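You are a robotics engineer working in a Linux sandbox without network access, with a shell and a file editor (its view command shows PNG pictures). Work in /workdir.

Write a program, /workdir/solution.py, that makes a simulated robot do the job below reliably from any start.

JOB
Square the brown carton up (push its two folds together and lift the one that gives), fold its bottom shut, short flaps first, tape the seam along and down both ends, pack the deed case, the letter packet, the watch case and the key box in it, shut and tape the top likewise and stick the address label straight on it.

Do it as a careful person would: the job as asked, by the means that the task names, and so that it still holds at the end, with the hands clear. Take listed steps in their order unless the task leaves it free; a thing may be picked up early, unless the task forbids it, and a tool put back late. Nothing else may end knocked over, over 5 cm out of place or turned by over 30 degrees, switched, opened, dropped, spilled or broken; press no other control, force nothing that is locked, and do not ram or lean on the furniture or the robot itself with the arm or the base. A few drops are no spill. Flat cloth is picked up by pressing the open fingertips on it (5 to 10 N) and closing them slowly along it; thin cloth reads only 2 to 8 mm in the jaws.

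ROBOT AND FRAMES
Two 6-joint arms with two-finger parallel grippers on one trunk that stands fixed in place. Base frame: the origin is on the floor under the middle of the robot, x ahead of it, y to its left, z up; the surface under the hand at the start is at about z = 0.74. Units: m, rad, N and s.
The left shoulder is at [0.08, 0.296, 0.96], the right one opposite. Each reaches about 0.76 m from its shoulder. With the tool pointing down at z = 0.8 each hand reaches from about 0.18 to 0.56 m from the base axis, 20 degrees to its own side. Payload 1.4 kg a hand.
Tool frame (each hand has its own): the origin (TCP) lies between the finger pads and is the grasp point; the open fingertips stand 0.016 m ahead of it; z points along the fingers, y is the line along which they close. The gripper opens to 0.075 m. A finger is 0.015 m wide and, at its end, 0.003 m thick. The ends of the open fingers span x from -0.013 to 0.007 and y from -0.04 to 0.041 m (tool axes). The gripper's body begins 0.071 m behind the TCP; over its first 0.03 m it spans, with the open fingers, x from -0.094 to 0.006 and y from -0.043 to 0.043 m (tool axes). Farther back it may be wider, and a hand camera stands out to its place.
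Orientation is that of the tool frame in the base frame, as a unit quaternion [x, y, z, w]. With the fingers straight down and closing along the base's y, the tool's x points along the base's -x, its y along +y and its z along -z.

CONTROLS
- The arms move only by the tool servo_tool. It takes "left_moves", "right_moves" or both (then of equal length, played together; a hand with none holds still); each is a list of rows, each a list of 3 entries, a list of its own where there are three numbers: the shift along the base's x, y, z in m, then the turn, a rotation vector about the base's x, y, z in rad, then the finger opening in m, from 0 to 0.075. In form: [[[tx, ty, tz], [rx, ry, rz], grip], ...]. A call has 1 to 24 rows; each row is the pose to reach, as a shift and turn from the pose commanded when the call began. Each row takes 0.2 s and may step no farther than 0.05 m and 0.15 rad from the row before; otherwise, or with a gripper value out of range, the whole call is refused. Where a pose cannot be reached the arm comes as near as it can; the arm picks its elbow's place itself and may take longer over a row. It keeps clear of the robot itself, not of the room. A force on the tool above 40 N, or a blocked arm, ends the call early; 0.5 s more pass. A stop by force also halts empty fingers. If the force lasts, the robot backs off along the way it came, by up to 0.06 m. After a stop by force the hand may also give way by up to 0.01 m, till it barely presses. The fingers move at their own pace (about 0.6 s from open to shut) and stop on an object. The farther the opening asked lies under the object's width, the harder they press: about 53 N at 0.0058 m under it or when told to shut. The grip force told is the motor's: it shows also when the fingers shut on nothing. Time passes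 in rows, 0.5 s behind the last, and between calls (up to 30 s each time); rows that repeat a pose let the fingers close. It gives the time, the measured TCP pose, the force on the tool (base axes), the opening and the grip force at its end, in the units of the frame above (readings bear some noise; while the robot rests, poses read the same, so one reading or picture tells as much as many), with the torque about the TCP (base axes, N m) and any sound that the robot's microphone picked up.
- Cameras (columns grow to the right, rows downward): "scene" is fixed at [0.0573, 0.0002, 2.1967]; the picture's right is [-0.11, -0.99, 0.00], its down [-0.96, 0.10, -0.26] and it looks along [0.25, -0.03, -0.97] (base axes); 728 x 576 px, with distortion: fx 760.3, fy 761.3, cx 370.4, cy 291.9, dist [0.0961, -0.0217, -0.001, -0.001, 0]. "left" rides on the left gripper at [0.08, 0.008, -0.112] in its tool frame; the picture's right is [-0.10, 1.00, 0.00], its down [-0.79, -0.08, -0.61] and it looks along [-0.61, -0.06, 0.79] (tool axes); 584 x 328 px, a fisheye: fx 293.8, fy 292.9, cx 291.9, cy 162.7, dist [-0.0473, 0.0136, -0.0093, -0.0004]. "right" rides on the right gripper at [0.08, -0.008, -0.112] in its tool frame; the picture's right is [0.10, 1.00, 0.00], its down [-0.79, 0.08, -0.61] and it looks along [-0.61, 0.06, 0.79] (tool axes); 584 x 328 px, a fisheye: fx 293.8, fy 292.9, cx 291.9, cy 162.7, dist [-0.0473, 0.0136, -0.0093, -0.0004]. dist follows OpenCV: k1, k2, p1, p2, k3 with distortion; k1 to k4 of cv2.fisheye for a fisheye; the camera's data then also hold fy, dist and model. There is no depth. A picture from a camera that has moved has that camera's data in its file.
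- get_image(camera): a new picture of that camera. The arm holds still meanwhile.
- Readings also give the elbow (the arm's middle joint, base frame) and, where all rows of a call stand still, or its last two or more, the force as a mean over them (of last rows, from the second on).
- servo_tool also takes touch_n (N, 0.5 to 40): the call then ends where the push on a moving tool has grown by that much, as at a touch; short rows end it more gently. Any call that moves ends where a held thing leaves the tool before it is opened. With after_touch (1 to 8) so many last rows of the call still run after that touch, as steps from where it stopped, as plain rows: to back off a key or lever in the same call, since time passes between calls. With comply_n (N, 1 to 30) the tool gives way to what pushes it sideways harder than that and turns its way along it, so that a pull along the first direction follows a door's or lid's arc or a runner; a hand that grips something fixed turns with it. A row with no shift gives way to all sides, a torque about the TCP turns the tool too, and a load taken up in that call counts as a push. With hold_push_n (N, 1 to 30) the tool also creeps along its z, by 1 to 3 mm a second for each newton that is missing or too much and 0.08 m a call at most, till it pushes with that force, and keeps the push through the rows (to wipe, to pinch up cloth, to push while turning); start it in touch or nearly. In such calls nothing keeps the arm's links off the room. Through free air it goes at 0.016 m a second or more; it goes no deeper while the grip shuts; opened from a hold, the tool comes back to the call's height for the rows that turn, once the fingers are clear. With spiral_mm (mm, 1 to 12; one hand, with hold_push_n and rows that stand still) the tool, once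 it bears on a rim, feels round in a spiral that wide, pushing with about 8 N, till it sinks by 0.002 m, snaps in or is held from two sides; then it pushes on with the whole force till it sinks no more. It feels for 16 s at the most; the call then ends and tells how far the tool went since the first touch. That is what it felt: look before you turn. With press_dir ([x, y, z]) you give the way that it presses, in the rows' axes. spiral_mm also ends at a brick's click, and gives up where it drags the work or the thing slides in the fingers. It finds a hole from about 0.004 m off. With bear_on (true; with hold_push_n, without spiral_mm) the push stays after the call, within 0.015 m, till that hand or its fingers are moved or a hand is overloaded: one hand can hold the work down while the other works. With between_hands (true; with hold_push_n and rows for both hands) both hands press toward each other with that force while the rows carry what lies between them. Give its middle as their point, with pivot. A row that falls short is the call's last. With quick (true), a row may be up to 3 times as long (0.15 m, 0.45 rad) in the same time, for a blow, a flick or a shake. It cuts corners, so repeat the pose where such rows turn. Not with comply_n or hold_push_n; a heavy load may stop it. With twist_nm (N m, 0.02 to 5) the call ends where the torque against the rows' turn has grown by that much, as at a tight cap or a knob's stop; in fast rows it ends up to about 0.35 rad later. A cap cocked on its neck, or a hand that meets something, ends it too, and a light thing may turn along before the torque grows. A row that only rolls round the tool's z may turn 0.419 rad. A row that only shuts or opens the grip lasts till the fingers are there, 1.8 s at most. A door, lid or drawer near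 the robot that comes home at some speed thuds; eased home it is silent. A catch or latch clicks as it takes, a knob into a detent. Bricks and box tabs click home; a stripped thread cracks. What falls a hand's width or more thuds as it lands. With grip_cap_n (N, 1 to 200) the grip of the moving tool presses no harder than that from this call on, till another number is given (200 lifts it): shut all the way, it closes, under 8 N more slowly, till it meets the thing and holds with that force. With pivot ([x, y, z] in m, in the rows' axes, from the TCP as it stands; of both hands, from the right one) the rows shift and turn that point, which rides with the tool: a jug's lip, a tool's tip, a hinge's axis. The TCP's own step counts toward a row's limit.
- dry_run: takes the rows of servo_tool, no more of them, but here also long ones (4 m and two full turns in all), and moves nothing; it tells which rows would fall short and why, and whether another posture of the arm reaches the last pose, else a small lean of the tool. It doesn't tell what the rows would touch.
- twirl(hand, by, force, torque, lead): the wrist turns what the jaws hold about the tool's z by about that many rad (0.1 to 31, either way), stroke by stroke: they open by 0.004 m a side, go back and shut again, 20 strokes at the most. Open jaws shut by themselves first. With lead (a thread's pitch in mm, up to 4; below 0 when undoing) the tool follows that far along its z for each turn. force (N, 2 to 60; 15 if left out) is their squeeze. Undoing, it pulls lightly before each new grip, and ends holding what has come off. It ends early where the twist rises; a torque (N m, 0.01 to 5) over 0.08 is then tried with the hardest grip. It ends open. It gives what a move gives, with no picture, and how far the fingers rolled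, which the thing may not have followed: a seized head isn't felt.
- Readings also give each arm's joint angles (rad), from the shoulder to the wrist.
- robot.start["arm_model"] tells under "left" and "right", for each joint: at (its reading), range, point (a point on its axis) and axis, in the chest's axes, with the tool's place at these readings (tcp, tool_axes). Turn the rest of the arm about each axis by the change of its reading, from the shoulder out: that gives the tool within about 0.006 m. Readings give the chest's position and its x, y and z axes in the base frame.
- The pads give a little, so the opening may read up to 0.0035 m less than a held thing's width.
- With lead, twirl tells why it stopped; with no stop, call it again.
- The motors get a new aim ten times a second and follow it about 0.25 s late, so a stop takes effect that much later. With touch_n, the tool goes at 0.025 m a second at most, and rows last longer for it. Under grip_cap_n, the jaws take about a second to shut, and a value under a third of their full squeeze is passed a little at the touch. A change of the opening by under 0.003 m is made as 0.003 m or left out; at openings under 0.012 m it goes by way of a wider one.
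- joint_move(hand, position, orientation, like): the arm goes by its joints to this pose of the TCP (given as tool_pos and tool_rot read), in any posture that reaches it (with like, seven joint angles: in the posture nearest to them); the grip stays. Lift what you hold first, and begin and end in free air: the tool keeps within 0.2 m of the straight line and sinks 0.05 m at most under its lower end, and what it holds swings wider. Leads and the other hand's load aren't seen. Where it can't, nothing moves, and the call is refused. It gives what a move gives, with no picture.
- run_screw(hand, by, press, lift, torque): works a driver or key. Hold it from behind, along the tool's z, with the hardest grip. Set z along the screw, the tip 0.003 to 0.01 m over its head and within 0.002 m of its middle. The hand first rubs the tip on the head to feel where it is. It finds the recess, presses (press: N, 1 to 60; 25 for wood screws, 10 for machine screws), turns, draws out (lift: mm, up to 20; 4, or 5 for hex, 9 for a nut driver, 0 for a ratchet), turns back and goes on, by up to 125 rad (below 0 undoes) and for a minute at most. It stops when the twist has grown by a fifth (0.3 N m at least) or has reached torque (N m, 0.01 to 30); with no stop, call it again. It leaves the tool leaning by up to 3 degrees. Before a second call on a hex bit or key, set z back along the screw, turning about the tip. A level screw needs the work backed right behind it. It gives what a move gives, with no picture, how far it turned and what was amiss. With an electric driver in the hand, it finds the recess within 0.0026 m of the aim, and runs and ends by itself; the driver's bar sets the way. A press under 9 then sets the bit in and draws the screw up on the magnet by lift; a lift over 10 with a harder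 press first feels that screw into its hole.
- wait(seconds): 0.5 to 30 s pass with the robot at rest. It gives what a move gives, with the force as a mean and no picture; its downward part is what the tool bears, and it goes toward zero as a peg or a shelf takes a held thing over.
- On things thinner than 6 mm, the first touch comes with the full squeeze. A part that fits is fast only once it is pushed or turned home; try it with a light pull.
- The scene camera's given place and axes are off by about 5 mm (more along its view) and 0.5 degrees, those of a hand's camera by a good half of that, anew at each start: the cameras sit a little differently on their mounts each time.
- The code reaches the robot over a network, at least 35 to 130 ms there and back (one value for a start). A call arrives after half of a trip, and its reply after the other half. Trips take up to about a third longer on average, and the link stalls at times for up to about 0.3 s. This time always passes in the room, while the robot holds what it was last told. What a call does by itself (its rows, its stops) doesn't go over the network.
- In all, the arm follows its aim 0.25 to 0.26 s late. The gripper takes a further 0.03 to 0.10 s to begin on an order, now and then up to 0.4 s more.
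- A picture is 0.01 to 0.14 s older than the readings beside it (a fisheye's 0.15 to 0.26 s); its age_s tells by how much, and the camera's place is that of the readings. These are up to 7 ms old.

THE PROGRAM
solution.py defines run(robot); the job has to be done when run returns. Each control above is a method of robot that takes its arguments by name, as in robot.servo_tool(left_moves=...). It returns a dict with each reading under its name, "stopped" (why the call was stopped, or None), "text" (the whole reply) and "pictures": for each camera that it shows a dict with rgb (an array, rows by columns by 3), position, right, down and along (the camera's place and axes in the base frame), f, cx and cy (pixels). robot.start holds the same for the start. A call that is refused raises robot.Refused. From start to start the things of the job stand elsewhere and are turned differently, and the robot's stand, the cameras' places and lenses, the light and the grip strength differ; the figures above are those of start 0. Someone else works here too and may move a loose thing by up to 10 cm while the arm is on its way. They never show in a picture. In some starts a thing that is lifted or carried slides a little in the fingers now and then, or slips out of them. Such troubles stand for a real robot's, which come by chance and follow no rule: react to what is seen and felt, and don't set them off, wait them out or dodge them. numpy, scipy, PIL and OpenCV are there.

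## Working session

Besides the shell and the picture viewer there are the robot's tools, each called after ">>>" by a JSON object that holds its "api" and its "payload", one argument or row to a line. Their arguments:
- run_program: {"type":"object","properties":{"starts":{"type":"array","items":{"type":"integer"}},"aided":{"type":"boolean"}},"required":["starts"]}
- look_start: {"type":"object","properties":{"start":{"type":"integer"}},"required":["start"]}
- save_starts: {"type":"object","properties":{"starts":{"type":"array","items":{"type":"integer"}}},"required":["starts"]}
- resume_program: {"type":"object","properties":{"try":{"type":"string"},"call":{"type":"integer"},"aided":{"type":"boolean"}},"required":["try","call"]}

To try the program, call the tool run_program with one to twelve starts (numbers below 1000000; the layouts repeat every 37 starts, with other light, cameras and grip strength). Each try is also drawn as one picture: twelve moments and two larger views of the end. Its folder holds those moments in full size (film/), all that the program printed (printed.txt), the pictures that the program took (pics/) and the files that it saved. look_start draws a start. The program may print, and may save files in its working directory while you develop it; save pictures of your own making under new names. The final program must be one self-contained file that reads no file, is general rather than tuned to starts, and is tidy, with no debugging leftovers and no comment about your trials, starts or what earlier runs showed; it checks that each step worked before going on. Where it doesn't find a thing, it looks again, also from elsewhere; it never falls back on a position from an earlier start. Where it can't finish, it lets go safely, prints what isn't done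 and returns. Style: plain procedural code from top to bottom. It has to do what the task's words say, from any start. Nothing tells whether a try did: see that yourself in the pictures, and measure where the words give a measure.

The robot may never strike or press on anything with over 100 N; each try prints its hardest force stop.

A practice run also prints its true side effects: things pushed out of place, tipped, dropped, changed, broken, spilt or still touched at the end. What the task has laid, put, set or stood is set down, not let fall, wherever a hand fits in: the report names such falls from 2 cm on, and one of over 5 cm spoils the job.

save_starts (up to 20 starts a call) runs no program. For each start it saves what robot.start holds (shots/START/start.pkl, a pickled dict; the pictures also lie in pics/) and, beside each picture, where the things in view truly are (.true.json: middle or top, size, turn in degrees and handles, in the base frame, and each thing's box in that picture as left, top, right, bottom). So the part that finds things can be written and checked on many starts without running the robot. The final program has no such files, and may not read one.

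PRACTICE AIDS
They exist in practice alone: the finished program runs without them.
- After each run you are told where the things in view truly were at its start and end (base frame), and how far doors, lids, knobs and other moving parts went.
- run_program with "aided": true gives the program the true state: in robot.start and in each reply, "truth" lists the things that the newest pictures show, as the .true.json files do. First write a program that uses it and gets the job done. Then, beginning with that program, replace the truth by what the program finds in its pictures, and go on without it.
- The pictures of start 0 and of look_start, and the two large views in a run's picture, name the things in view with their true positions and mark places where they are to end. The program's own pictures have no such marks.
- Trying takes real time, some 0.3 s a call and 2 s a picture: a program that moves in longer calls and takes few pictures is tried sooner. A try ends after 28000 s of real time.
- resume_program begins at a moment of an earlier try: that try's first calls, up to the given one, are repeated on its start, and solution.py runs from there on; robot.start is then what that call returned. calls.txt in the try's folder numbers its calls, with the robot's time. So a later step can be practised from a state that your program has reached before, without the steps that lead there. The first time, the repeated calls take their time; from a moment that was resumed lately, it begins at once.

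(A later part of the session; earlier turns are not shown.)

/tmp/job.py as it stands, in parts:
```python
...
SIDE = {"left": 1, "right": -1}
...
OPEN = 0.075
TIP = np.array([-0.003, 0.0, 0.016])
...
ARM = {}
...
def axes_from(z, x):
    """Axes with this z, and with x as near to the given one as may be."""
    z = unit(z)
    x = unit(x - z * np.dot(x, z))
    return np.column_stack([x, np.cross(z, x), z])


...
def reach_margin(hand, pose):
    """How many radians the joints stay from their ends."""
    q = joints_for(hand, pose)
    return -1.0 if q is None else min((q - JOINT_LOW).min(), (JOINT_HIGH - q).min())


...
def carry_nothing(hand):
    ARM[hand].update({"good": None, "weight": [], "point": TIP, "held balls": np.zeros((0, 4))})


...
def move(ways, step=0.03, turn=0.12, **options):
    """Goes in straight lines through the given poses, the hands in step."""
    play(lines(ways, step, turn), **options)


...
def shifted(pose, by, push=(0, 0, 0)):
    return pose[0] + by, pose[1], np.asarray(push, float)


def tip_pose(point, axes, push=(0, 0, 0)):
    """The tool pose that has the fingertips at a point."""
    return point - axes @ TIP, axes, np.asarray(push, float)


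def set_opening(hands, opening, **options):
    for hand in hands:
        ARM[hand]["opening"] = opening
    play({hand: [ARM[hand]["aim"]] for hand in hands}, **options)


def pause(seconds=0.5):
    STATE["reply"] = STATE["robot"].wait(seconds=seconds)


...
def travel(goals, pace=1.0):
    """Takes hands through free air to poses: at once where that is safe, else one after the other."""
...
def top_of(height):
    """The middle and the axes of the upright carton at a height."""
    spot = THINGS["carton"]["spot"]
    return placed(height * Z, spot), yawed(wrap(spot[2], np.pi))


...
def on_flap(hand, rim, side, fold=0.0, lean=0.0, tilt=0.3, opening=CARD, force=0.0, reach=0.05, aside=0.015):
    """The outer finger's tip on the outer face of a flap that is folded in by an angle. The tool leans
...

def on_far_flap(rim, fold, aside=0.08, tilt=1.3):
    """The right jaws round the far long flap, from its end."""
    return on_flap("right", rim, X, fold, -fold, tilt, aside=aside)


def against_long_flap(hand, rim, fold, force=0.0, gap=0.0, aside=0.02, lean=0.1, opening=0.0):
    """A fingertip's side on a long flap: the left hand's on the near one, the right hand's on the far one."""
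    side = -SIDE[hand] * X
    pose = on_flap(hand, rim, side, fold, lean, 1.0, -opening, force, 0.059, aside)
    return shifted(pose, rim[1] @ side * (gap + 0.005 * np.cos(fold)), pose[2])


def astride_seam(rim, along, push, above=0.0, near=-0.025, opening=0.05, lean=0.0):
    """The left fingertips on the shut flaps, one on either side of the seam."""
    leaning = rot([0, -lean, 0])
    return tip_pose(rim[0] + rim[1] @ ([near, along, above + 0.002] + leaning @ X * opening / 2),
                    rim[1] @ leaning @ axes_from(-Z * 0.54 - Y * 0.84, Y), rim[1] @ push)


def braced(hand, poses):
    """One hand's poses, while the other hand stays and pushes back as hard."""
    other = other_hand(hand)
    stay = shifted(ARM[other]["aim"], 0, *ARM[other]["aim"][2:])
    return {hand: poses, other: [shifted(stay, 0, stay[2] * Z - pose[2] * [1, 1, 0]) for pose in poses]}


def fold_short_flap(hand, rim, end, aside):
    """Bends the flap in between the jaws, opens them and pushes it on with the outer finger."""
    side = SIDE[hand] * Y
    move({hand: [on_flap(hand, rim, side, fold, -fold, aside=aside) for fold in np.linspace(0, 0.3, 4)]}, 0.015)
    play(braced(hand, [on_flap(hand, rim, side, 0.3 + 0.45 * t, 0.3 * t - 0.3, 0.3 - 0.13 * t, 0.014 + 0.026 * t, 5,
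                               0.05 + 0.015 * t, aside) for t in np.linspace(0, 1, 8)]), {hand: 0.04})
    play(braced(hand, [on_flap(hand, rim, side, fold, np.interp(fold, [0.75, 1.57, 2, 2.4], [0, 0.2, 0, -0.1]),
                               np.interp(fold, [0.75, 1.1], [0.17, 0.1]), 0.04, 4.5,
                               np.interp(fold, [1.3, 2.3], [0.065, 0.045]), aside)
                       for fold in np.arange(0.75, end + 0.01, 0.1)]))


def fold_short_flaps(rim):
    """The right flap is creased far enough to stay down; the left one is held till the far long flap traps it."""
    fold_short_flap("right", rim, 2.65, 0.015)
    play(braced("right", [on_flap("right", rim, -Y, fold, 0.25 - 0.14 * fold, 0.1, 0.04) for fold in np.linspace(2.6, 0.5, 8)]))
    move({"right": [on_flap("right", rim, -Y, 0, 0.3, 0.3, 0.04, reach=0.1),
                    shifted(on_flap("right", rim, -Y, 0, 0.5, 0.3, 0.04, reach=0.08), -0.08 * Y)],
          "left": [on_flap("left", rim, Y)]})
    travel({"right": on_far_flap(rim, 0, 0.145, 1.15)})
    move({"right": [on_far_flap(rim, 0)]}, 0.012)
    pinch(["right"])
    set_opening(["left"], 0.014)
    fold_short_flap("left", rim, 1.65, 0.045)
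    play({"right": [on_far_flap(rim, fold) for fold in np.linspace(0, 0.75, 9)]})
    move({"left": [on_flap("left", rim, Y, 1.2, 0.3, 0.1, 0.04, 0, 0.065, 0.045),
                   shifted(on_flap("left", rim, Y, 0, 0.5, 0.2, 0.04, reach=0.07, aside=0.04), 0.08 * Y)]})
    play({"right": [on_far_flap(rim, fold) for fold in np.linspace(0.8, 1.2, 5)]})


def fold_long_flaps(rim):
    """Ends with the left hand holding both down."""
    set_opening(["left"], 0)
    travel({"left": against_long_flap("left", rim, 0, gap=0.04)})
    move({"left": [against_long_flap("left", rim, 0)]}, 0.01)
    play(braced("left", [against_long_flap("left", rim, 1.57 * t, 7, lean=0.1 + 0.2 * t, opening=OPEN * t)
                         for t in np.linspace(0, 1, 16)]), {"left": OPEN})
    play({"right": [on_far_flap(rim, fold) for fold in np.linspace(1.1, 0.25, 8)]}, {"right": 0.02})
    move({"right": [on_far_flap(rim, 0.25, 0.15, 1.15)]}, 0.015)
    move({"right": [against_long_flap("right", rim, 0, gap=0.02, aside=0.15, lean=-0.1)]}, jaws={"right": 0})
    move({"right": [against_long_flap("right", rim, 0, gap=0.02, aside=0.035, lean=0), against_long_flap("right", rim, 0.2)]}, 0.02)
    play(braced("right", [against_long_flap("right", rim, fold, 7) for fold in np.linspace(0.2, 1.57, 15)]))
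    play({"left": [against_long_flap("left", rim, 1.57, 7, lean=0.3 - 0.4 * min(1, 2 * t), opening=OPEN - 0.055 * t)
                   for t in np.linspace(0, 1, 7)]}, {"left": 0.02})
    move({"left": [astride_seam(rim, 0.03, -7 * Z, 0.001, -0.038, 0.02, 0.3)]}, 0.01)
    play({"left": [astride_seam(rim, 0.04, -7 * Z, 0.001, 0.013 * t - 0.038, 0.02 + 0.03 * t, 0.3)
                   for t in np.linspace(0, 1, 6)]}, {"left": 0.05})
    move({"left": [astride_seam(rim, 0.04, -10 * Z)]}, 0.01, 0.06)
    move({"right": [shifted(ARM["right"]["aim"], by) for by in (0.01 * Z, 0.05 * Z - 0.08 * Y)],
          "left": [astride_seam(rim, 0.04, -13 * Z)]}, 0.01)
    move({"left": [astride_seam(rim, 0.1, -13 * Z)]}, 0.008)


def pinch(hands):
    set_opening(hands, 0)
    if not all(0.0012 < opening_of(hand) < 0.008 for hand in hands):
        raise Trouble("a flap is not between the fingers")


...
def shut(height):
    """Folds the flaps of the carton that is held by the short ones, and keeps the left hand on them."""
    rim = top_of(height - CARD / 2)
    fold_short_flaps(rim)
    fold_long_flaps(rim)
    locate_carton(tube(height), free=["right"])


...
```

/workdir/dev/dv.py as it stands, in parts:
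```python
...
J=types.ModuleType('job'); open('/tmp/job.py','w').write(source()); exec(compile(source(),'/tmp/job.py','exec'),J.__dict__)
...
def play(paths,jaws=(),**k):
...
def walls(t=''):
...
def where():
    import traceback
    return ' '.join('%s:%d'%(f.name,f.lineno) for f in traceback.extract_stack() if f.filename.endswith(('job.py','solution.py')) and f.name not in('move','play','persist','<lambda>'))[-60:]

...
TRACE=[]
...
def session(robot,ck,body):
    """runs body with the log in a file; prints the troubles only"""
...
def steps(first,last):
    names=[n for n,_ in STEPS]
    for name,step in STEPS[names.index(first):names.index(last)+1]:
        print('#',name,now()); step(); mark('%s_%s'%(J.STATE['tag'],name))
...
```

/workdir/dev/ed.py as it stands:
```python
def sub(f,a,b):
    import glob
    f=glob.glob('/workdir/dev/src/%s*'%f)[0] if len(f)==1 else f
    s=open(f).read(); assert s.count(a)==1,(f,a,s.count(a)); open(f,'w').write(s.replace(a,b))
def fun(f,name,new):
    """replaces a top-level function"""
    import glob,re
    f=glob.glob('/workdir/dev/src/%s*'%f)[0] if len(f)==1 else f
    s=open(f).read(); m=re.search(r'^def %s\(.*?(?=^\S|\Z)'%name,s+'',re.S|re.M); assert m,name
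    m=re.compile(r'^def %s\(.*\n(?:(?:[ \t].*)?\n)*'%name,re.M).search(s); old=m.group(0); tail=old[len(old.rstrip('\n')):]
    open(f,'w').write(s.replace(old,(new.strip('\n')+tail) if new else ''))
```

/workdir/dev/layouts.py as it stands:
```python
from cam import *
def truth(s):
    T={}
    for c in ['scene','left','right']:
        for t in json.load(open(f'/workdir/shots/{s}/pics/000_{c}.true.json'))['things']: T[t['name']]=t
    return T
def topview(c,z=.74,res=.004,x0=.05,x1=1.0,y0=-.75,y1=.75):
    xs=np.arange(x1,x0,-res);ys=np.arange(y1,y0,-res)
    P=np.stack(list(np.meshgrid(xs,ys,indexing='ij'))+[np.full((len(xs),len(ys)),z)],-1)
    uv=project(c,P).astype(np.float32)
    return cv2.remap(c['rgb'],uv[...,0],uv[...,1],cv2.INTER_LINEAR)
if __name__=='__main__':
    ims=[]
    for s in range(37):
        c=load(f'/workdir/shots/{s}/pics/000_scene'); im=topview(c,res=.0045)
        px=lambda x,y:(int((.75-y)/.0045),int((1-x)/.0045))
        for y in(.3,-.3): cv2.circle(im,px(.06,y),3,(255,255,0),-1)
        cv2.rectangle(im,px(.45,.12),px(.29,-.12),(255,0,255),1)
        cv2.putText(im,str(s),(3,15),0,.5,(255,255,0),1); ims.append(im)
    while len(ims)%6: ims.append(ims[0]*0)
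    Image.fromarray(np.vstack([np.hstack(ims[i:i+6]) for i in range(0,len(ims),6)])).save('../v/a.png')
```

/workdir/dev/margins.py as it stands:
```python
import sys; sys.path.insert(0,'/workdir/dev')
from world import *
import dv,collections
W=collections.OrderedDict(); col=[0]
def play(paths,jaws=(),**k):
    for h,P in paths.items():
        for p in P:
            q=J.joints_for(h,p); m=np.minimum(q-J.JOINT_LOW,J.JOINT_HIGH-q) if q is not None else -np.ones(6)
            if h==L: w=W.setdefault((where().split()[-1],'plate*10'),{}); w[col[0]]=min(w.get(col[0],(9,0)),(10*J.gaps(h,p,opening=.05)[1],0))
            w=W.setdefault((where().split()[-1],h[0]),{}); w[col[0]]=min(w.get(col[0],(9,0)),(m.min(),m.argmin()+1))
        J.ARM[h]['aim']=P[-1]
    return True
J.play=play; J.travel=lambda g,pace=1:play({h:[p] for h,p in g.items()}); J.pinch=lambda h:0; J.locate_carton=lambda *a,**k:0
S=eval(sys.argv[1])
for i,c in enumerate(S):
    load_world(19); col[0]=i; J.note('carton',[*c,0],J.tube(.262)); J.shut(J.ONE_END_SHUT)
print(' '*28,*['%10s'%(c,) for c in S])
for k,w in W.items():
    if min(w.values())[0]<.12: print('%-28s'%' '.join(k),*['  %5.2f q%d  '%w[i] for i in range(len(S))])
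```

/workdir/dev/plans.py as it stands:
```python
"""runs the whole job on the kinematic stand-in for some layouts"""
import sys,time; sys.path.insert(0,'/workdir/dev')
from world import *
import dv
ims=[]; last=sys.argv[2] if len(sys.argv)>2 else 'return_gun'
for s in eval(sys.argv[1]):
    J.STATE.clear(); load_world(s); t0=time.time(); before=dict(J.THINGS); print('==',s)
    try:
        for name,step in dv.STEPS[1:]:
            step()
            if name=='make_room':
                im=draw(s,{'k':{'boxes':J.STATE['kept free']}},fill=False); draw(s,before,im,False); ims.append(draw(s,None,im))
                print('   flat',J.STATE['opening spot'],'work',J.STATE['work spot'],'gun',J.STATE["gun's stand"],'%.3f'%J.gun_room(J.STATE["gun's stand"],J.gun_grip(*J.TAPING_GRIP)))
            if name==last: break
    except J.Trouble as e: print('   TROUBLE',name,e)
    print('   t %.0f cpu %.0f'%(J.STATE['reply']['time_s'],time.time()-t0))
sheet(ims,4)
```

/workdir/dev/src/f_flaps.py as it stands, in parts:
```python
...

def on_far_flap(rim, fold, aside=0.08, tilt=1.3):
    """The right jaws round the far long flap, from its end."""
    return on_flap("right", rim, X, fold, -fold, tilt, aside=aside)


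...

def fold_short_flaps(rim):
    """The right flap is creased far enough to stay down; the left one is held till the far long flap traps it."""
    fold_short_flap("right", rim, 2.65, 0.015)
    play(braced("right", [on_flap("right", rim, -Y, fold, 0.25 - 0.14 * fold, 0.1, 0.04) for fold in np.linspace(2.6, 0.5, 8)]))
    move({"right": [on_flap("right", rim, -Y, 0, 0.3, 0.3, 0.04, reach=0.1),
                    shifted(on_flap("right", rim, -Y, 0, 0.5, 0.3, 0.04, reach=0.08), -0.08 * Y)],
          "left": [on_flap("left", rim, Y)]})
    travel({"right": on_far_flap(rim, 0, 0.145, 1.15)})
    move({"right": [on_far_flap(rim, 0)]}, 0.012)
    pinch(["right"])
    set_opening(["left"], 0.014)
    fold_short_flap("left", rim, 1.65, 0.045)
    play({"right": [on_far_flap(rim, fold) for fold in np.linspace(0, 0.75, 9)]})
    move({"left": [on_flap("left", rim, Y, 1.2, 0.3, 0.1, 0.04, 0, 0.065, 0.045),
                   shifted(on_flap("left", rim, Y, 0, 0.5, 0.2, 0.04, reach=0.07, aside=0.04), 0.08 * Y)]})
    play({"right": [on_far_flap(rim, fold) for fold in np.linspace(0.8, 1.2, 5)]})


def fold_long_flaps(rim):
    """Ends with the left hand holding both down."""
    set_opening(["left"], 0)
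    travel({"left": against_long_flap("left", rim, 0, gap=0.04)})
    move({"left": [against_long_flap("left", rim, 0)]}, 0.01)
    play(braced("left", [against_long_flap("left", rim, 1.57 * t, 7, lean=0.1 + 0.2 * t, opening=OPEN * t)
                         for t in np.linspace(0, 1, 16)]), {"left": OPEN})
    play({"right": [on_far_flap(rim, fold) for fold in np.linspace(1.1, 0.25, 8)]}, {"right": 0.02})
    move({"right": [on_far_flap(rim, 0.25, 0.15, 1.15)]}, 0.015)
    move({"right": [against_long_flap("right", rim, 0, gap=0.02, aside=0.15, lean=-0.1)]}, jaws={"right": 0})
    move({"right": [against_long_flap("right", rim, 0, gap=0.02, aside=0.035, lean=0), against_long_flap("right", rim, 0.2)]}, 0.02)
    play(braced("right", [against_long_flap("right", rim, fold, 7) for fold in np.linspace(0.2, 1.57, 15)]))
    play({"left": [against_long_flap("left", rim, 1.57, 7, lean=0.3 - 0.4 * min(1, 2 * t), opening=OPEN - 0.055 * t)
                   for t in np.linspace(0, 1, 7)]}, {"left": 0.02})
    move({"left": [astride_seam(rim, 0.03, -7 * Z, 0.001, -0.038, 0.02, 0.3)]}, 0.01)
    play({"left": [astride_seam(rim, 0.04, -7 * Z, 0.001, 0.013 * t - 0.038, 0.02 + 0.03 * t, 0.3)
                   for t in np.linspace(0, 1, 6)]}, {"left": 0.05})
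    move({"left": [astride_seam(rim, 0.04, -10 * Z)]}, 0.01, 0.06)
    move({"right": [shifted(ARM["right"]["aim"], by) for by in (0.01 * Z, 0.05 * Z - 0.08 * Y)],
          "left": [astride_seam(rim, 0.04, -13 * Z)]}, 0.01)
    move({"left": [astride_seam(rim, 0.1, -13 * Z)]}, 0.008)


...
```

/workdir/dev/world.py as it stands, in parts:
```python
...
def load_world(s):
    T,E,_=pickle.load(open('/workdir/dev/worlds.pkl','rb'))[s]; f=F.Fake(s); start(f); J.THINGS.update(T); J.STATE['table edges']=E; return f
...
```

```bash
cd /workdir && cut -c1-220 runs/095_start36/log.txt | sed 's/fold_short_flaps/fsf/g;s/fold_long_flaps/flf/g;s/shut:[0-9]* //'
```

```text
# bottom t198
   > fsf:1247 fold_short_flap:1236 r[ 1 -2  2] w0.003 t199 [-0.3, 0.2, 0.7] [-1.3, -2.8, 0.4] a [89.7] l[0.399, 0.125, 0.872] r[0.407, -0.119, 0.874] lb 3 rb 17 bb 1 lt -1
   > fsf:1247 fold_short_flap:1237 r[ 2 -8  0] w0.041 l[-2  9 -1] w0.003 t202 [-0.9, 5.5, -0.4] [0.7, -5.9, -0.1] a [90.2] l[0.398, 0.133, 0.871] r[0.409, -0.11, 0.879] lb 5 rb 30 bb 1 lt -1
   > fsf:1247 fold_short_flap:1239 r[ 1 -3  0] w0.040 l[-2  6  0] w0.003 t206 [-1.4, -1.6, -0.4] [2.1, 3.8, 2.0] a [91.1] l[0.397, 0.126, 0.872] r[0.409, -0.117, 0.871] lb 2 rb 148 bb 1 ft 1
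   > fsf:1248 r[ 0  2 -2] w0.040 l[-1  0  0] w0.003 t209 [-1.2, 0.0, -0.1] [2.0, 1.3, 0.4] a [87.6] l[0.399, 0.121, 0.872] r[0.424, -0.121, 0.872] rb 85 bb 1 lt -1
   > fsf:1249 r[0 1 0] w0.040 l[ 1 -1  0] w0.003 t211 [0.1, 1.0, 2.3] [0.7, -1.0, -0.3] a [87.6] l[0.4, 0.119, 0.871] r[0.414, -0.125, 0.871] rb 85 bb 1 lt -1
   > fsf:1252 travel:374 r[-1 -1  0] w0.040 t214 [0.6, -0.1, 0.2] [-0.7, 0.4, -0.7] a [87.6] l[0.4, 0.119, 0.871] r[0.414, -0.124, 0.871] rb 85 bb 1 lt -1
   > fsf:1253 r[ 1 -1  0] w0.040 t216 [0.8, -0.7, -0.1] [-0.4, 0.0, -0.7] a [87.6] l[0.4, 0.119, 0.871] r[0.413, -0.124, 0.871] rb 85 bb 1 lt -1
   > pinch:1287 set_opening:293 r[2 0 0] w0.003 t217 [0.7, -0.4, -0.8] [0.9, -0.6, -0.8] a [89.7] l[0.4, 0.12, 0.871] r[0.403, -0.124, 0.871] rb 77 lt -1
   > fsf:1255 set_opening:293 l[0 0 0] w0.013 t218 [-1.2, 1.0, -1.6] [0.4, -0.9, 0.2] a [87.6] l[0.402, 0.123, 0.871] r[0.403, -0.121, 0.871] rb 77 lt -1
   > fsf:1256 fold_short_flap:1236 l[-1  6  2] w0.014 t220 [-0.8, 3.5, 0.6] [0.4, -0.3, 0.8] a [89.4] l[0.401, 0.12, 0.871] r[0.403, -0.123, 0.871] lb 9 rb 77 lt -1
   > fsf:1256 fold_short_flap:1237 l[-3 11 -1] w0.041 r[1 0 1] w0.003 t222 [0.6, 5.1, -0.1] [0.6, -5.8, -0.1] a [92.8] l[0.396, 0.113, 0.872] r[0.405, -0.131, 0.873] lb 22 rb 77 fb -2 lt -1
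   > fsf:1256 fold_short_flap:1239 l[-1  3 -1] w0.040 r[-1 -1  0] w0.003 t225 [0.3, 0.5, 3.9] [-1.2, -0.4, -0.1] a [91.8] l[0.397, 0.114, 0.871] r[0.401, -0.129, 0.872] lb 97 rb 77 fb -2 lt -1
   > fsf:1257 r[-3  0  8] w0.009 t228 [-3.1, 0.1, 1.2] [4.0, -3.7, 16.6] a [92.4] l[0.386, 0.115, 0.872] r[0.385, -0.129, 0.872] lb 97 rb 78 fb -2 bb 25 lt -1 ft 8
   > fsf:1258 l[0 2 0] w0.040 t230 [1.1, 0.5, 0.8] [0.5, -0.8, 2.6] a [92.1] l[0.395, 0.119, 0.873] r[0.393, -0.125, 0.874] lb 88 rb 83 fb -1 bb 38
   > fsf:1260 r[-4  2  1] w0.003 t232 [-0.6, -1.0, 0.7] [0.2, -0.7, 1.5] a [92.1] l[0.4, 0.119, 0.871] r[0.395, -0.125, 0.871] lb 89 rb 87 fb -1 bb 66
   > flf:1265 set_opening:293 l[0 2 0] w0.000 t233 [-0.2, -0.1, -0.7] [-0.1, -0.7, 2.1] a [92.1] l[0.4, 0.119, 0.871] r[0.395, -0.125, 0.871] lb 89 rb 87 fb -1 bb 66
   > flf:1266 travel:374 l[ 2  2 -3] w0.000 t237 [0.9, 0.5, 0.3] [-1.0, -0.3, 1.3] a [92.1] l[0.401, 0.119, 0.872] r[0.395, -0.125, 0.872] lb 89 rb 87 fb -1 bb 66
   > flf:1267 l[-2  0  1] w0.000 t238 [-2.1, 0.3, 1.0] [0.2, -0.4, 1.3] a [92.1] l[0.404, 0.118, 0.871] r[0.396, -0.125, 0.871] lb 89 rb 87 fb 2 bb 66
   > flf:1268 l[-16  -7   2] w0.075 r[ 21 -15  -2] w0.003 t242 [-10.0, 2.9, 13.8] [7.6, -3.2, 0.4] a [92.2] l[0.467, 0.102, 0.871] r[0.417, -0.137, 0.871] lb 89 rb 88 fb 5 bb 68 ft -9
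   > flf:1270 r[3 1 6] w0.019 t245 [-1.4, 0.3, 0.6] [1.4, 0.1, 0.5] a [87.6] l[0.472, 0.115, 0.871] r[0.415, -0.122, 0.874] lb 82 rb 88 bb 29 lt -1 ft 1
   > flf:1271 r[0 1 2] w0.021 t246 [-0.7, 1.1, -0.1] [-2.0, 0.4, -0.1] a [87.6] l[0.461, 0.073, 0.871] r[0.41, -0.165, 0.871] lb 80 rb 88 bb 28 lt -1 ft 1
   > flf:1272 r[ 9  9 13] w0.003 t248 [-2.5, 1.3, 1.9] [-0.4, 1.0, 1.2] a [87.6] l[0.454, 0.066, 0.871] r[0.448, -0.177, 0.893] lb 67 rb 88 bb 12 lt -1 ft 1
   > flf:1273 r[41  0 19] w0.003 t250 [-6.0, 3.4, 3.3] [8.7, -7.2, 8.2] a [88.3] l[0.459, 0.181, 0.87] r[0.448, -0.061, 0.899] lb 63 rb 84 fb 1 bb 9 ft 1
   STOP t254 row 16 (right hand):  45 N  t:1320 flf:1274 send:220 l* [-30.  15. -18.] F[-1.9, 2.2, 0.9]<-[-6.0, 3.4, 3.3] r* [18. -3. -6.] F[2.3, -2.0, 8.6]<-[8.7, -7.2, 8.2]
   > flf:1274 r[0 0 0] w0.003 l[0 0 0] w0.075 t254 [-1.9, 2.2, 0.9] [2.3, -2.0, 8.6] a [88.2] l[0.456, 0.199, 0.874] r[0.423, -0.043, 0.871] lb 63 rb 84 fb 2 bb 9 ft 6
FAILED t254 Trouble('stopped in row 16 (right hand): the force on the tool passed its limit at 45 N (the readings are from after the stop); the commanded pose is now the measured one') body:4 steps:243 fold_lon
end C [0.359, 0.091, 0.873] yaw -98.0 tilt 90 | I [0.44, 0.08, 0.917] | babo 9 | frbo 2 | frto 6 | lebo 63 | lewa 88 | ribo 84 | riwa 88
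```

```bash
cd /workdir && cat > solution.py <<'E'
import sys; sys.path.insert(0,'/workdir/dev')
from dv import *
def body():
    rim=J.top_of(J.ONE_END_SHUT-J.CARD/2)
    J.fold_short_flap(R,rim,2.65,.015); TRACE.append(1)
    for f,l in ((2.85,-.15),(3.0,-.2),(3.1,-.25),(3.2,-.25)):
        J.play(J.braced(R,[J.on_flap(R,rim,-Y,f,l,.1,.04,6,.042)]*2))
    J.play(J.braced(R,[J.on_flap(R,rim,-Y,f,.3-.17*f,.1,.04,0,.045) for f in np.linspace(3,.5,10)]))
    TRACE.clear()
    J.move({R: [J.on_flap(R, rim, -Y, 0, 0.3, 0.3, 0.04, reach=0.1), J.shifted(J.on_flap(R, rim, -Y, 0, 0.5, 0.3, 0.04, reach=0.08), -0.08 * Y)], L: [J.on_flap(L, rim, Y)]})
    J.travel({R: J.on_far_flap(rim, 0, 0.145, 1.15)})
    J.move({R: [J.on_far_flap(rim, 0)]}, 0.012); TRACE.append(1)
    J.pinch([R]); J.pause(10); walls('later')
def run(robot):
    session(robot,'091_36_square_up',body); print(open('log.txt').read())
E
```

```text
(no output)
```

>>> {"api": "resume_program", "payload": {
  "try": "091_start36",
  "call": 139,
  "aided": true
}}

```text
start 36: the program ran to its end; ended at 232 s after 20 calls; force stops 0; side effects: cp carton left bottom is still touched; cp carton back bottom is still touched; picture: runs/096_start36/film.png
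truly, at the start (base frame, m): deed case middle [0.474, -0.37, 0.758], turned -39.0 degrees; brown carton inside top [0.39, 0.174, 0.823], turned -100.0 degrees; letter packet middle [0.293, 0.429, 0.752], turned -104.0 degrees; watch case middle [0.303, 0.592, 0.756], turned 78.0 degrees; key box middle [0.4, 0.414, 0.753], turned -67.0 degrees; address label middle [0.579, 0.429, 0.815], turned -61.0 degrees; brown carton back bottom flap middle [0.315, 0.026, 0.751], turned to 0.0 degrees (shut 90.0, open 0.0); brown carton right bottom flap middle [0.312, -0.015, 0.745], turned to -0.0 degrees (shut 90.0, open 0.0); brown carton back wall middle [0.405, 0.009, 0.751], turned to 178.0 degrees (shut 90.0, open 0.0); brown carton front bottom flap middle [0.344, 0.183, 0.742], turned to 0.0 degrees (shut 90.0, open 0.0); brown carton left bottom flap middle [0.355, 0.222, 0.748], turned to 0.0 degrees (shut 90.0, open 0.0); brown carton back top flap middle [0.495, -0.007, 0.751], turned to 0.0 degrees (shut 90.0, open 0.0); brown carton left wall middle [0.441, 0.206, 0.748], turned to 2.0 degrees (shut 90.0, open 0.0); brown carton front top flap middle [0.524, 0.15, 0.742], turned to 0.0 degrees (shut 90.0, open 0.0); brown carton left top flap middle [0.527, 0.19, 0.748], turned to 0.0 degrees (shut 90.0, open 0.0); red tape gun middle [0.508, -0.207, 0.769], turned -5.0 degrees
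truly, at the end (base frame, m): brown carton middle [0.32, -0.002, 0.871], turned -89.0 degrees; deed case middle [0.474, -0.37, 0.758], turned -39.0 degrees; brown carton inside top [0.402, -0.001, 0.916], turned -89.0 degrees; letter packet middle [0.293, 0.429, 0.752], turned -104.0 degrees; watch case middle [0.303, 0.592, 0.756], turned 78.0 degrees; key box middle [0.4, 0.414, 0.753], turned -67.0 degrees; address label middle [0.579, 0.429, 0.815], turned -61.0 degrees; brown carton left bottom flap middle [0.401, 0.12, 0.959], turned to 0.4 degrees (shut 90.0, open 0.0); brown carton back bottom flap middle [0.484, -0.001, 0.963], turned to 0.3 degrees (shut 90.0, open 0.0); brown carton right bottom flap middle [0.403, -0.083, 0.913], turned to 98.0 degrees (shut 90.0, open 0.0); brown carton left wall middle [0.401, 0.12, 0.871], turned to 89.5 degrees (shut 90.0, open 0.0); brown carton right wall middle [0.403, -0.123, 0.871], turned to 89.5 degrees (shut 90.0, open 0.0); brown carton front bottom flap middle [0.32, -0.002, 0.963], turned to -0.0 degrees (shut 90.0, open 0.0); brown carton back wall middle [0.484, -0.001, 0.871], turned to 90.5 degrees (shut 90.0, open 0.0); brown carton left top flap middle [0.401, 0.121, 0.784], turned to -1.2 degrees (shut 90.0, open 0.0); brown carton right top flap middle [0.403, -0.123, 0.784], turned to 0.6 degrees (shut 90.0, open 0.0)
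truly, parts that move: brown carton back bottom flap turns from 90 (shut) to 0 (open) degrees: 0 at the start, 0 to 1.1 on the way, 0.3 at the end; brown carton right bottom flap turns from 90 (shut) to 0 (open) degrees: -0 at the start, -0 to 172 on the way, 98 at the end; brown carton back wall turns from 90 (shut) to 0 (open) degrees: 178 at the start, 87.8 to 178 on the way, 90.5 at the end; brown carton front bottom flap turns from 90 (shut) to 0 (open) degrees: 0 at the start, -0.3 to 0.3 on the way, -0 at the end; brown carton left bottom flap turns from 90 (shut) to 0 (open) degrees: 0 at the start, 0 to 4.9 on the way, 0.4 at the end; brown carton back top flap turns from 90 (shut) to 0 (open) degrees: 0 at the start, 0 to 0 on the way, 0 at the end; brown carton left wall turns from 90 (shut) to 0 (open) degrees: 2 at the start, 2 to 92.2 on the way, 89.5 at the end; brown carton front top flap turns from 90 (shut) to 0 (open) degrees: 0 at the start, 0 to 1.6 on the way, 0.6 at the end
# END t232

   > run:15 body:7 r[ 1 -5  1] w0.040 l[-1  6  0] w0.003 t207 [-1.7, -1.8, -0.7] [0.0, 3.1, 0.2] a [91.1] l[0.398, 0.122, 0.872] r[0.408, -0.121, 0.874] lb 1 rb 157 bb 1 ft 1
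   > run:15 body:7 r[-4 -6  2] w0.040 l[-1  4  0] w0.003 t208 [-0.2, -3.3, 0.4] [0.2, 2.5, 0.6] a [91.8] l[0.399, 0.122, 0.872] r[0.404, -0.122, 0.872] rb 164 bb 1 ft 1
   > run:15 body:7 r[-6 -6  3] w0.040 l[-1  5 -1] w0.003 t209 [-0.3, -4.4, 3.4] [1.9, 4.0, 2.7] a [91.9] l[0.399, 0.122, 0.871] r[0.403, -0.122, 0.871] rb 171 bb 1 ft 2
   > run:15 body:7 r[-5 -4  4] w0.040 l[-1  5 -1] w0.003 t210 [0.3, -5.0, 2.1] [0.3, 7.6, 5.2] a [92.1] l[0.399, 0.122, 0.871] r[0.403, -0.122, 0.871] rb 172 bb 1 ft 2
   > run:15 body:8 r[ 1 -1  0] w0.040 l[-1  1  0] w0.003 t213 [-0.6, 0.7, 1.2] [1.5, 1.1, 0.1] a [87.4] l[0.399, 0.119, 0.872] r[0.423, -0.123, 0.872] rb 112 bb 1 lt -1
   > pinch:1287 set_opening:293 r[ 2 -1  0] w0.003 t222 [1.4, 0.4, 0.3] [1.0, -1.2, -0.2] a [89.5] l[0.401, 0.12, 0.871] r[0.404, -0.123, 0.871] rb 98 lt -1
later t232 [1.4, -1.2, 0.1] [0.5, -0.7, -1.2] a [89.5] l[0.401, 0.12, 0.871] r[0.403, -0.123, 0.871] rb 98 lt -1
# END t232
```

```bash
cd /workdir && python - <<'E'
import sys;sys.path.insert(0,'dev')
from ed import *
sub('f','def on_far_flap(rim, fold, aside=0.08,','def on_far_flap(rim, fold, aside=0.088,')
fun('f','fold_short_flap','''
def fold_short_flap(hand, rim, end, aside):
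    """Bends the flap in between the jaws, opens them and pushes it on with the outer finger."""
    side = SIDE[hand] * Y
    move({hand: [on_flap(hand, rim, side, fold, -fold, aside=aside) for fold in np.linspace(0, 0.3, 4)]}, 0.015)
    play(braced(hand, [on_flap(hand, rim, side, 0.3 + 0.45 * t, 0.3 * t - 0.3, 0.3 - 0.13 * t, 0.014 + 0.026 * t, 5,
                               0.05 + 0.015 * t, aside) for t in np.linspace(0, 1, 8)]), {hand: 0.04})
    play(braced(hand, [on_flap(hand, rim, side, fold, np.interp(fold, [0.75, 1.57, 2, 3.1], [0, 0.2, 0, -0.25]),
                               np.interp(fold, [0.75, 1.1], [0.17, 0.1]), 0.04, np.interp(fold, [2.3, 2.9], [4.5, 6]),
                               np.interp(fold, [1.3, 2.4], [0.065, 0.042]), aside)
                       for fold in np.arange(0.75, end + 0.01, 0.1)]))
''')
fun('f','fold_short_flaps','''
def fold_short_flaps(rim):
    """The right flap is creased far enough to stay down; the left one is held till the far long flap traps it."""
    fold_short_flap("right", rim, 3.15, 0.015)
    play(braced("right", [on_flap("right", rim, -Y, fold, 0.3 - 0.17 * fold, 0.1, 0.04, 0, 0.045) for fold in np.linspace(3, 0.5, 10)]))
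    move({"right": [on_flap("right", rim, -Y, 0, 0.3, 0.3, 0.04, reach=0.1),
                    shifted(on_flap("right", rim, -Y, 0, 0.5, 0.3, 0.04, reach=0.08), -0.08 * Y)],
          "left": [on_flap("left", rim, Y)]})
    travel({"right": on_far_flap(rim, 0, 0.145, 1.15)})
    move({"right": [on_far_flap(rim, 0)]}, 0.012)
    pinch(["right"])
    set_opening(["left"], 0.014)
    fold_short_flap("left", rim, 1.65, 0.045)
    play({"right": [on_far_flap(rim, fold) for fold in np.linspace(0, 0.75, 9)]})
    move({"left": [on_flap("left", rim, Y, 1.2, 0.3, 0.1, 0.04, 0, 0.065, 0.045),
                   shifted(on_flap("left", rim, Y, 0, 0.5, 0.2, 0.04, reach=0.07, aside=0.04), 0.08 * Y)]})
''')
fun('f','against_long_flap','''
def against_near_flap(rim, fold, force=0.0, gap=0.0):
    """The side of the left hand's farther fingertip on the near long flap; the jaws open as it folds."""
    share = fold / 1.57
    pose = on_flap("left", rim, -X, fold, 0.1 + 0.2 * share, 1.0, -OPEN * share, force, 0.059, 0.03)
    return shifted(pose, -rim[1] @ X * (gap + 0.005 * np.cos(fold)), pose[2])
''')
fun('f','astride_seam','''
def astride_seam(rim, along, push, above=0.0):
    """The left fingertips on the shut flaps, one on either side of the seam."""
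    return tip_pose(rim[0] + rim[1] @ [0, along, above + 0.002], rim[1] @ axes_from(-Z * 0.54 - Y * 0.84, Y), rim[1] @ push)
''')
fun('f','fold_long_flaps','''
def fold_long_flaps(rim):
    """Ends with the left hand holding both down."""
    play({"right": [on_far_flap(rim, fold) for fold in np.linspace(0.8, 1.47, 7)]})
    set_opening(["left"], 0)
    travel({"left": against_near_flap(rim, 0, gap=0.04)})
    move({"left": [against_near_flap(rim, 0)]}, 0.01)
    ARM["right"]["point"] = TIP + 0.11 * Z
    play(braced("left", [against_near_flap(rim, fold, min(7, 3 + 20 * fold)) for fold in np.linspace(0, 1.57, 16)]), {"left": OPEN})
    carry_nothing("right")
    play({"right": [on_far_flap(rim, fold) for fold in np.linspace(1.35, 0.6, 7)]}, {"right": 0.02})
    pushing = [on_flap("right", rim, X, fold, 0, 1.0, 0.05, 10 * (fold - 0.5), 0.057, 0.05) for fold in np.linspace(0.5, 1.57, 12)]
    move({"right": pushing[:1]}, 0.01, jaws={"right": 0.05})
    play(braced("right", pushing))
    move({"left": [against_near_flap(rim, 1.57), shifted(against_near_flap(rim, 1.57), 0.02 * Z)]}, 0.01)
    move({"left": [astride_seam(rim, 0.1, 0 * Z, 0.02)]}, 0.015, jaws={"left": 0.05})
    move({"left": [astride_seam(rim, 0.1, 0 * Z), astride_seam(rim, 0.1, -7 * Z)]}, 0.01)
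    move({"right": [shifted(pushing[-1], by) for by in (0.01 * Z, 0.05 * Z - 0.08 * Y)],
          "left": [astride_seam(rim, 0.1, -13 * Z)]}, 0.01)
''')
E
python dev/margins.py '[(.405,0),(.385,-.03),(.43,0),(.415,.01)]'; python dev/plans.py '[36]' bottom;  cat > solution.py <<'E'
import sys; sys.path.insert(0,'/workdir/dev')
from dv import *
def body():
    TRACE.append(1); steps('bottom','bottom'); TRACE.clear(); steps('tape1','return_gun')
def run(robot): session(robot,'091_36_square_up',body)
E
cat > dev/lg.sh <<'E'
#!/bin/bash
# lg.sh RUN [from-pattern] : a run's log, shortened
for f in /workdir/runs/$1*/log.txt; do echo "== $(basename $(dirname $f))"; sed -n "/${2:-.}/,\$p" $f | sed 's/fold_short_flaps/fsf/g;s/fold_long_flaps/flf/g;s/shut:[0-9]* //;s/, / /g;s/  */ /g;s/ 0\./ ./g;s/\[0\./[./g;s/-0\./-./g' | cut -c1-${3:-200}; done
E
chmod +x dev/lg.sh
```

```text
                             (0.405, 0) (0.385, -0.03)  (0.43, 0) (0.415, 0.01)
fold_short_flap:1235 r          0.16 q4      0.24 q4      0.11 q4      0.11 q4  
fold_short_flap:1237 r          0.17 q4      0.24 q5      0.11 q4      0.13 q4  
fold_long_flaps:1262 r          0.04 q4     -0.00 q4      0.11 q4      0.07 q4  
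fold_long_flaps:1267 r          0.04 q4     -0.00 q4      0.11 q4      0.07 q4  
== 36
   flat [0.431 0.1   0.   ] work [0.405 0.    0.   ] gun [ 0.27 -0.46  0.55] 0.035
   t 142 cpu 7
```

```bash
cd /workdir && python - <<'E'
import sys;sys.path.insert(0,'dev')
from world import *
load_world(19)
for c in [(.405,0),(.385,-.03),(.43,0)]:
  for h in (.182,.1036):
    rim=(np.array([*c,.74+h]),np.eye(3))
    print(c,h,[ (t,[round(J.reach_margin(R,J.on_far_flap(rim,f,.088,t)),2) for f in (0,.75,1.2,1.47)]) for t in (1.1,1.2,1.3,1.45)])
E
```

```text
(0.405, 0) 0.182 [(1.1, [np.float64(0.46), np.float64(0.6), np.float64(0.42), np.float64(-0.01)]), (1.2, [np.float64(0.36), np.float64(0.47), np.float64(0.46), np.float64(0.01)]), (1.3, [np.float64(0.26), np.float64(0.35), np.float64(0.39), np.float64(0.04)]), (1.45, [np.float64(0.11), np.float64(0.17), np.float64(0.19), np.float64(0.08)])]
(0.405, 0) 0.1036 [(1.1, [np.float64(0.46), np.float64(0.6), np.float64(0.11), np.float64(-0.37)]), (1.2, [np.float64(0.36), np.float64(0.47), np.float64(0.11), np.float64(-0.32)]), (1.3, [np.float64(0.26), np.float64(0.35), np.float64(0.12), np.float64(-0.27)]), (1.45, [np.float64(0.11), np.float64(0.17), np.float64(0.1), np.float64(-0.2)])]
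(0.385, -0.03) 0.182 [(1.1, [np.float64(0.44), np.float64(0.53), np.float64(0.33), np.float64(-0.08)]), (1.2, [np.float64(0.34), np.float64(0.4), np.float64(0.37), np.float64(-0.04)]), (1.3, [np.float64(0.24), np.float64(0.28), np.float64(0.29), np.float64(-0.0)]), (1.45, [np.float64(0.09), np.float64(0.1), np.float64(0.1), np.float64(0.06)])]
(0.385, -0.03) 0.1036 [(1.1, [np.float64(0.44), np.float64(0.53), np.float64(0.07), np.float64(-0.48)]), (1.2, [np.float64(0.34), np.float64(0.4), np.float64(0.09), np.float64(-0.42)]), (1.3, [np.float64(0.24), np.float64(0.28), np.float64(0.13), np.float64(-0.35)]), (1.45, [np.float64(0.09), np.float64(0.1), np.float64(0.1), np.float64(-0.25)])]
(0.43, 0) 0.182 [(1.1, [np.float64(0.46), np.float64(0.59), np.float64(0.52), np.float64(0.06)]), (1.2, [np.float64(0.36), np.float64(0.46), np.float64(0.51), np.float64(0.08)]), (1.3, [np.float64(0.25), np.float64(0.34), np.float64(0.38), np.float64(0.11)]), (1.45, [np.float64(0.11), np.float64(0.16), np.float64(0.19), np.float64(0.15)])]
(0.43, 0) 0.1036 [(1.1, [np.float64(0.46), np.float64(0.59), np.float64(0.2), np.float64(-0.26)]), (1.2, [np.float64(0.36), np.float64(0.46), np.float64(0.2), np.float64(-0.22)]), (1.3, [np.float64(0.25), np.float64(0.34), np.float64(0.21), np.float64(-0.17)]), (1.45, [np.float64(0.11), np.float64(0.16), np.float64(0.19), np.float64(-0.1)])]
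```

```bash
cd /workdir && python - <<'E'
import sys;sys.path.insert(0,'dev')
from ed import *
sub('f','def on_far_flap(rim, fold, aside=0.088,','def on_far_flap(rim, fold, aside=0.08,')
fun('f','against_near_flap','''
def against_long_flap(hand, rim, fold, force=0.0, off=np.zeros(3)):
    """The left hand's shut fingertips on the far long flap, or the right hand's outer one on the near long flap."""
    opening, aside = {"left": (0, 0.02), "right": (0.05, 0.04)}[hand]
    pose = on_flap(hand, rim, SIDE[hand] * X, fold, 0, 1.0, opening, force, 0.057, aside)
    return shifted(pose, rim[1] @ (off + 0.005 * Z), pose[2])
''')
fun('f','fold_long_flaps','''
def fold_long_flaps(rim):
    """The left hand takes over the far flap, the right one folds the near flap, and the left one then holds both down."""
    play({"right": [on_far_flap(rim, fold) for fold in np.linspace(0.8, 1.15, 4)]})
    set_opening(["left"], 0)
    travel({"left": against_long_flap("left", rim, 1.15, off=0.06 * Z + 0.07 * Y)})
    move({"left": [against_long_flap("left", rim, 1.15, off=up * Z) for up in (0.02, 0)]}, 0.015)
    move({"left": [against_long_flap("left", rim, 1.15, 4)], "right": [on_far_flap(rim, 1.15)]}, jaws={"right": 0.02})
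    move({"right": [on_far_flap(rim, 1.15, 0.15)]}, 0.015)
    move({"left": [against_long_flap("left", rim, fold, force) for fold, force in ((1.35, 7), (1.57, 7), (1.57, 12))]}, 0.008)
    set_opening(["right"], 0.05)
    travel({"right": against_long_flap("right", rim, 0, off=np.array([-0.02, -0.1, 0.04]))})
    move({"right": [against_long_flap("right", rim, 0, off=gap * X) for gap in (-0.02, 0)]}, 0.015)
    play(braced("right", [against_long_flap("right", rim, fold, min(7, 3 + 20 * fold)) for fold in np.linspace(0, 1.57, 16)]))
    move({"right": [against_long_flap("right", rim, 1.57, 12)], "left": [against_long_flap("left", rim, 1.57, off=up * Z) for up in (0, 0.02)]}, 0.01)
    move({"left": [astride_seam(rim, 0.1, 0 * Z, 0.025)]}, 0.02, jaws={"left": 0.05})
    move({"left": [astride_seam(rim, 0.1, 0 * Z), astride_seam(rim, 0.1, -7 * Z)]}, 0.01)
    move({"right": [against_long_flap("right", rim, 1.57, off=off) for off in (0.01 * Z, 0.05 * Z - 0.08 * Y)],
          "left": [astride_seam(rim, 0.1, -13 * Z)]}, 0.01)
''')
sub('dev/margins.py','J.shut(J.ONE_END_SHUT)','J.shut(J.ONE_END_SHUT); J.shut(J.BOTH_ENDS_SHUT)')
sub('dev/margins.py',"if h==L: w=W.setdefault((where().split()[-1],'plate*10')","if 1: w=W.setdefault((where().split()[-1],h[0]+'plate*10')")
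E
python dev/margins.py '[(.405,0),(.385,-.03),(.43,0),(.415,.01)]'; python dev/plans.py '[36]' bottom
```

```text
                             (0.405, 0) (0.385, -0.03)  (0.43, 0) (0.415, 0.01)
fold_short_flap:1235 r          0.16 q4      0.24 q4      0.11 q4      0.11 q4  
fold_short_flap:1237 r          0.17 q4      0.24 q5      0.11 q4      0.13 q4  
fold_long_flaps:1267 r          0.19 q5      0.01 q6      0.20 q5      0.22 q5  
set_opening:293 r               0.19 q5      0.01 q6      0.20 q5      0.22 q5  
== 36
   flat [0.431 0.1   0.   ] work [0.405 0.    0.   ] gun [ 0.27 -0.46  0.55] 0.035
   t 146 cpu 7
```

```bash
cd /workdir && python - <<'E'
import sys;sys.path.insert(0,'dev')
from ed import *
sub('f','on_far_flap(rim, 1.15, 0.15)','on_far_flap(rim, 1.15, 0.145, 1.1)')
sub('f','aside=0.08, tilt=1.3','aside=0.08, tilt=1.2')
E
python dev/margins.py '[(.405,0),(.385,-.03),(.43,0),(.415,.01)]'
```

```text
                             (0.405, 0) (0.385, -0.03)  (0.43, 0) (0.415, 0.01)
fold_short_flap:1235 r          0.16 q4      0.24 q4      0.11 q4      0.11 q4  
fold_short_flap:1237 r          0.17 q4      0.25 q4      0.11 q4      0.13 q4  
```

>>> {"api": "resume_program", "payload": {
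  "try": "091_start36",
  "call": 139,
  "aided": true
}}

```text
start 36: the program ran to its end; ended at 276 s after 69 calls; force stops 0; side effects: cp carton front bottom is still touched; picture: runs/097_start36/film.png
truly, at the start (base frame, m): deed case middle [0.474, -0.37, 0.758], turned -39.0 degrees; brown carton inside top [0.39, 0.174, 0.823], turned -100.0 degrees; letter packet middle [0.293, 0.429, 0.752], turned -104.0 degrees; watch case middle [0.303, 0.592, 0.756], turned 78.0 degrees; key box middle [0.4, 0.414, 0.753], turned -67.0 degrees; address label middle [0.579, 0.429, 0.815], turned -61.0 degrees; brown carton back bottom flap middle [0.315, 0.026, 0.751], turned to 0.0 degrees (shut 90.0, open 0.0); brown carton right bottom flap middle [0.312, -0.015, 0.745], turned to -0.0 degrees (shut 90.0, open 0.0); brown carton back wall middle [0.405, 0.009, 0.751], turned to 178.0 degrees (shut 90.0, open 0.0); brown carton front bottom flap middle [0.344, 0.183, 0.742], turned to 0.0 degrees (shut 90.0, open 0.0); brown carton left bottom flap middle [0.355, 0.222, 0.748], turned to 0.0 degrees (shut 90.0, open 0.0); brown carton back top flap middle [0.495, -0.007, 0.751], turned to 0.0 degrees (shut 90.0, open 0.0); brown carton left wall middle [0.441, 0.206, 0.748], turned to 2.0 degrees (shut 90.0, open 0.0); brown carton front top flap middle [0.524, 0.15, 0.742], turned to 0.0 degrees (shut 90.0, open 0.0); brown carton left top flap middle [0.527, 0.19, 0.748], turned to 0.0 degrees (shut 90.0, open 0.0); red tape gun middle [0.508, -0.207, 0.769], turned -5.0 degrees
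truly, at the end (base frame, m): brown carton middle [0.327, -0.131, 0.871], turned -59.0 degrees; deed case middle [0.474, -0.37, 0.758], turned -39.0 degrees; brown carton inside top [0.397, -0.088, 0.916], turned -59.0 degrees; letter packet middle [0.293, 0.429, 0.752], turned -104.0 degrees; watch case middle [0.303, 0.592, 0.756], turned 78.0 degrees; key box middle [0.4, 0.414, 0.753], turned -67.0 degrees; address label middle [0.579, 0.429, 0.815], turned -61.0 degrees; brown carton front bottom flap middle [0.327, -0.131, 0.963], turned to -0.2 degrees (shut 90.0, open 0.0); brown carton left wall middle [0.336, 0.013, 0.871], turned to 87.6 degrees (shut 90.0, open 0.0); brown carton right bottom flap middle [0.443, -0.16, 0.916], turned to 93.4 degrees (shut 90.0, open 0.0); brown carton left bottom flap middle [0.354, -0.02, 0.933], turned to 69.4 degrees (shut 90.0, open 0.0); brown carton right wall middle [0.462, -0.195, 0.871], turned to 87.6 degrees (shut 90.0, open 0.0); brown carton left top flap middle [0.336, 0.014, 0.784], turned to -1.1 degrees (shut 90.0, open 0.0); brown carton back bottom flap middle [0.463, -0.056, 0.962], turned to 13.4 degrees (shut 90.0, open 0.0); brown carton back wall middle [0.471, -0.052, 0.871], turned to 92.4 degrees (shut 90.0, open 0.0); brown carton front top flap middle [0.328, -0.13, 0.78], turned to 1.0 degrees (shut 90.0, open 0.0)
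truly, parts that move: brown carton back bottom flap turns from 90 (shut) to 0 (open) degrees: 0 at the start, -0.2 to 63.9 on the way, 13.4 at the end; brown carton right bottom flap turns from 90 (shut) to 0 (open) degrees: -0 at the start, -0 to 161.3 on the way, 93.4 at the end; brown carton back wall turns from 90 (shut) to 0 (open) degrees: 178 at the start, 87.6 to 178 on the way, 92.4 at the end; brown carton front bottom flap turns from 90 (shut) to 0 (open) degrees: 0 at the start, -1.4 to 0.2 on the way, -0.2 at the end; brown carton left bottom flap turns from 90 (shut) to 0 (open) degrees: 0 at the start, -0.3 to 98.6 on the way, 69.4 at the end; brown carton back top flap turns from 90 (shut) to 0 (open) degrees: 0 at the start, -3.7 to 1.5 on the way, 0.1 at the end; brown carton left wall turns from 90 (shut) to 0 (open) degrees: 2 at the start, 2 to 92.4 on the way, 87.6 at the end; brown carton front top flap turns from 90 (shut) to 0 (open) degrees: 0 at the start, 0 to 2.1 on the way, 1 at the end
FAILED t275 Trouble('the carton is not to be seen as it should stand') body:4 steps:243 shut:1315 locate_carton:758
```

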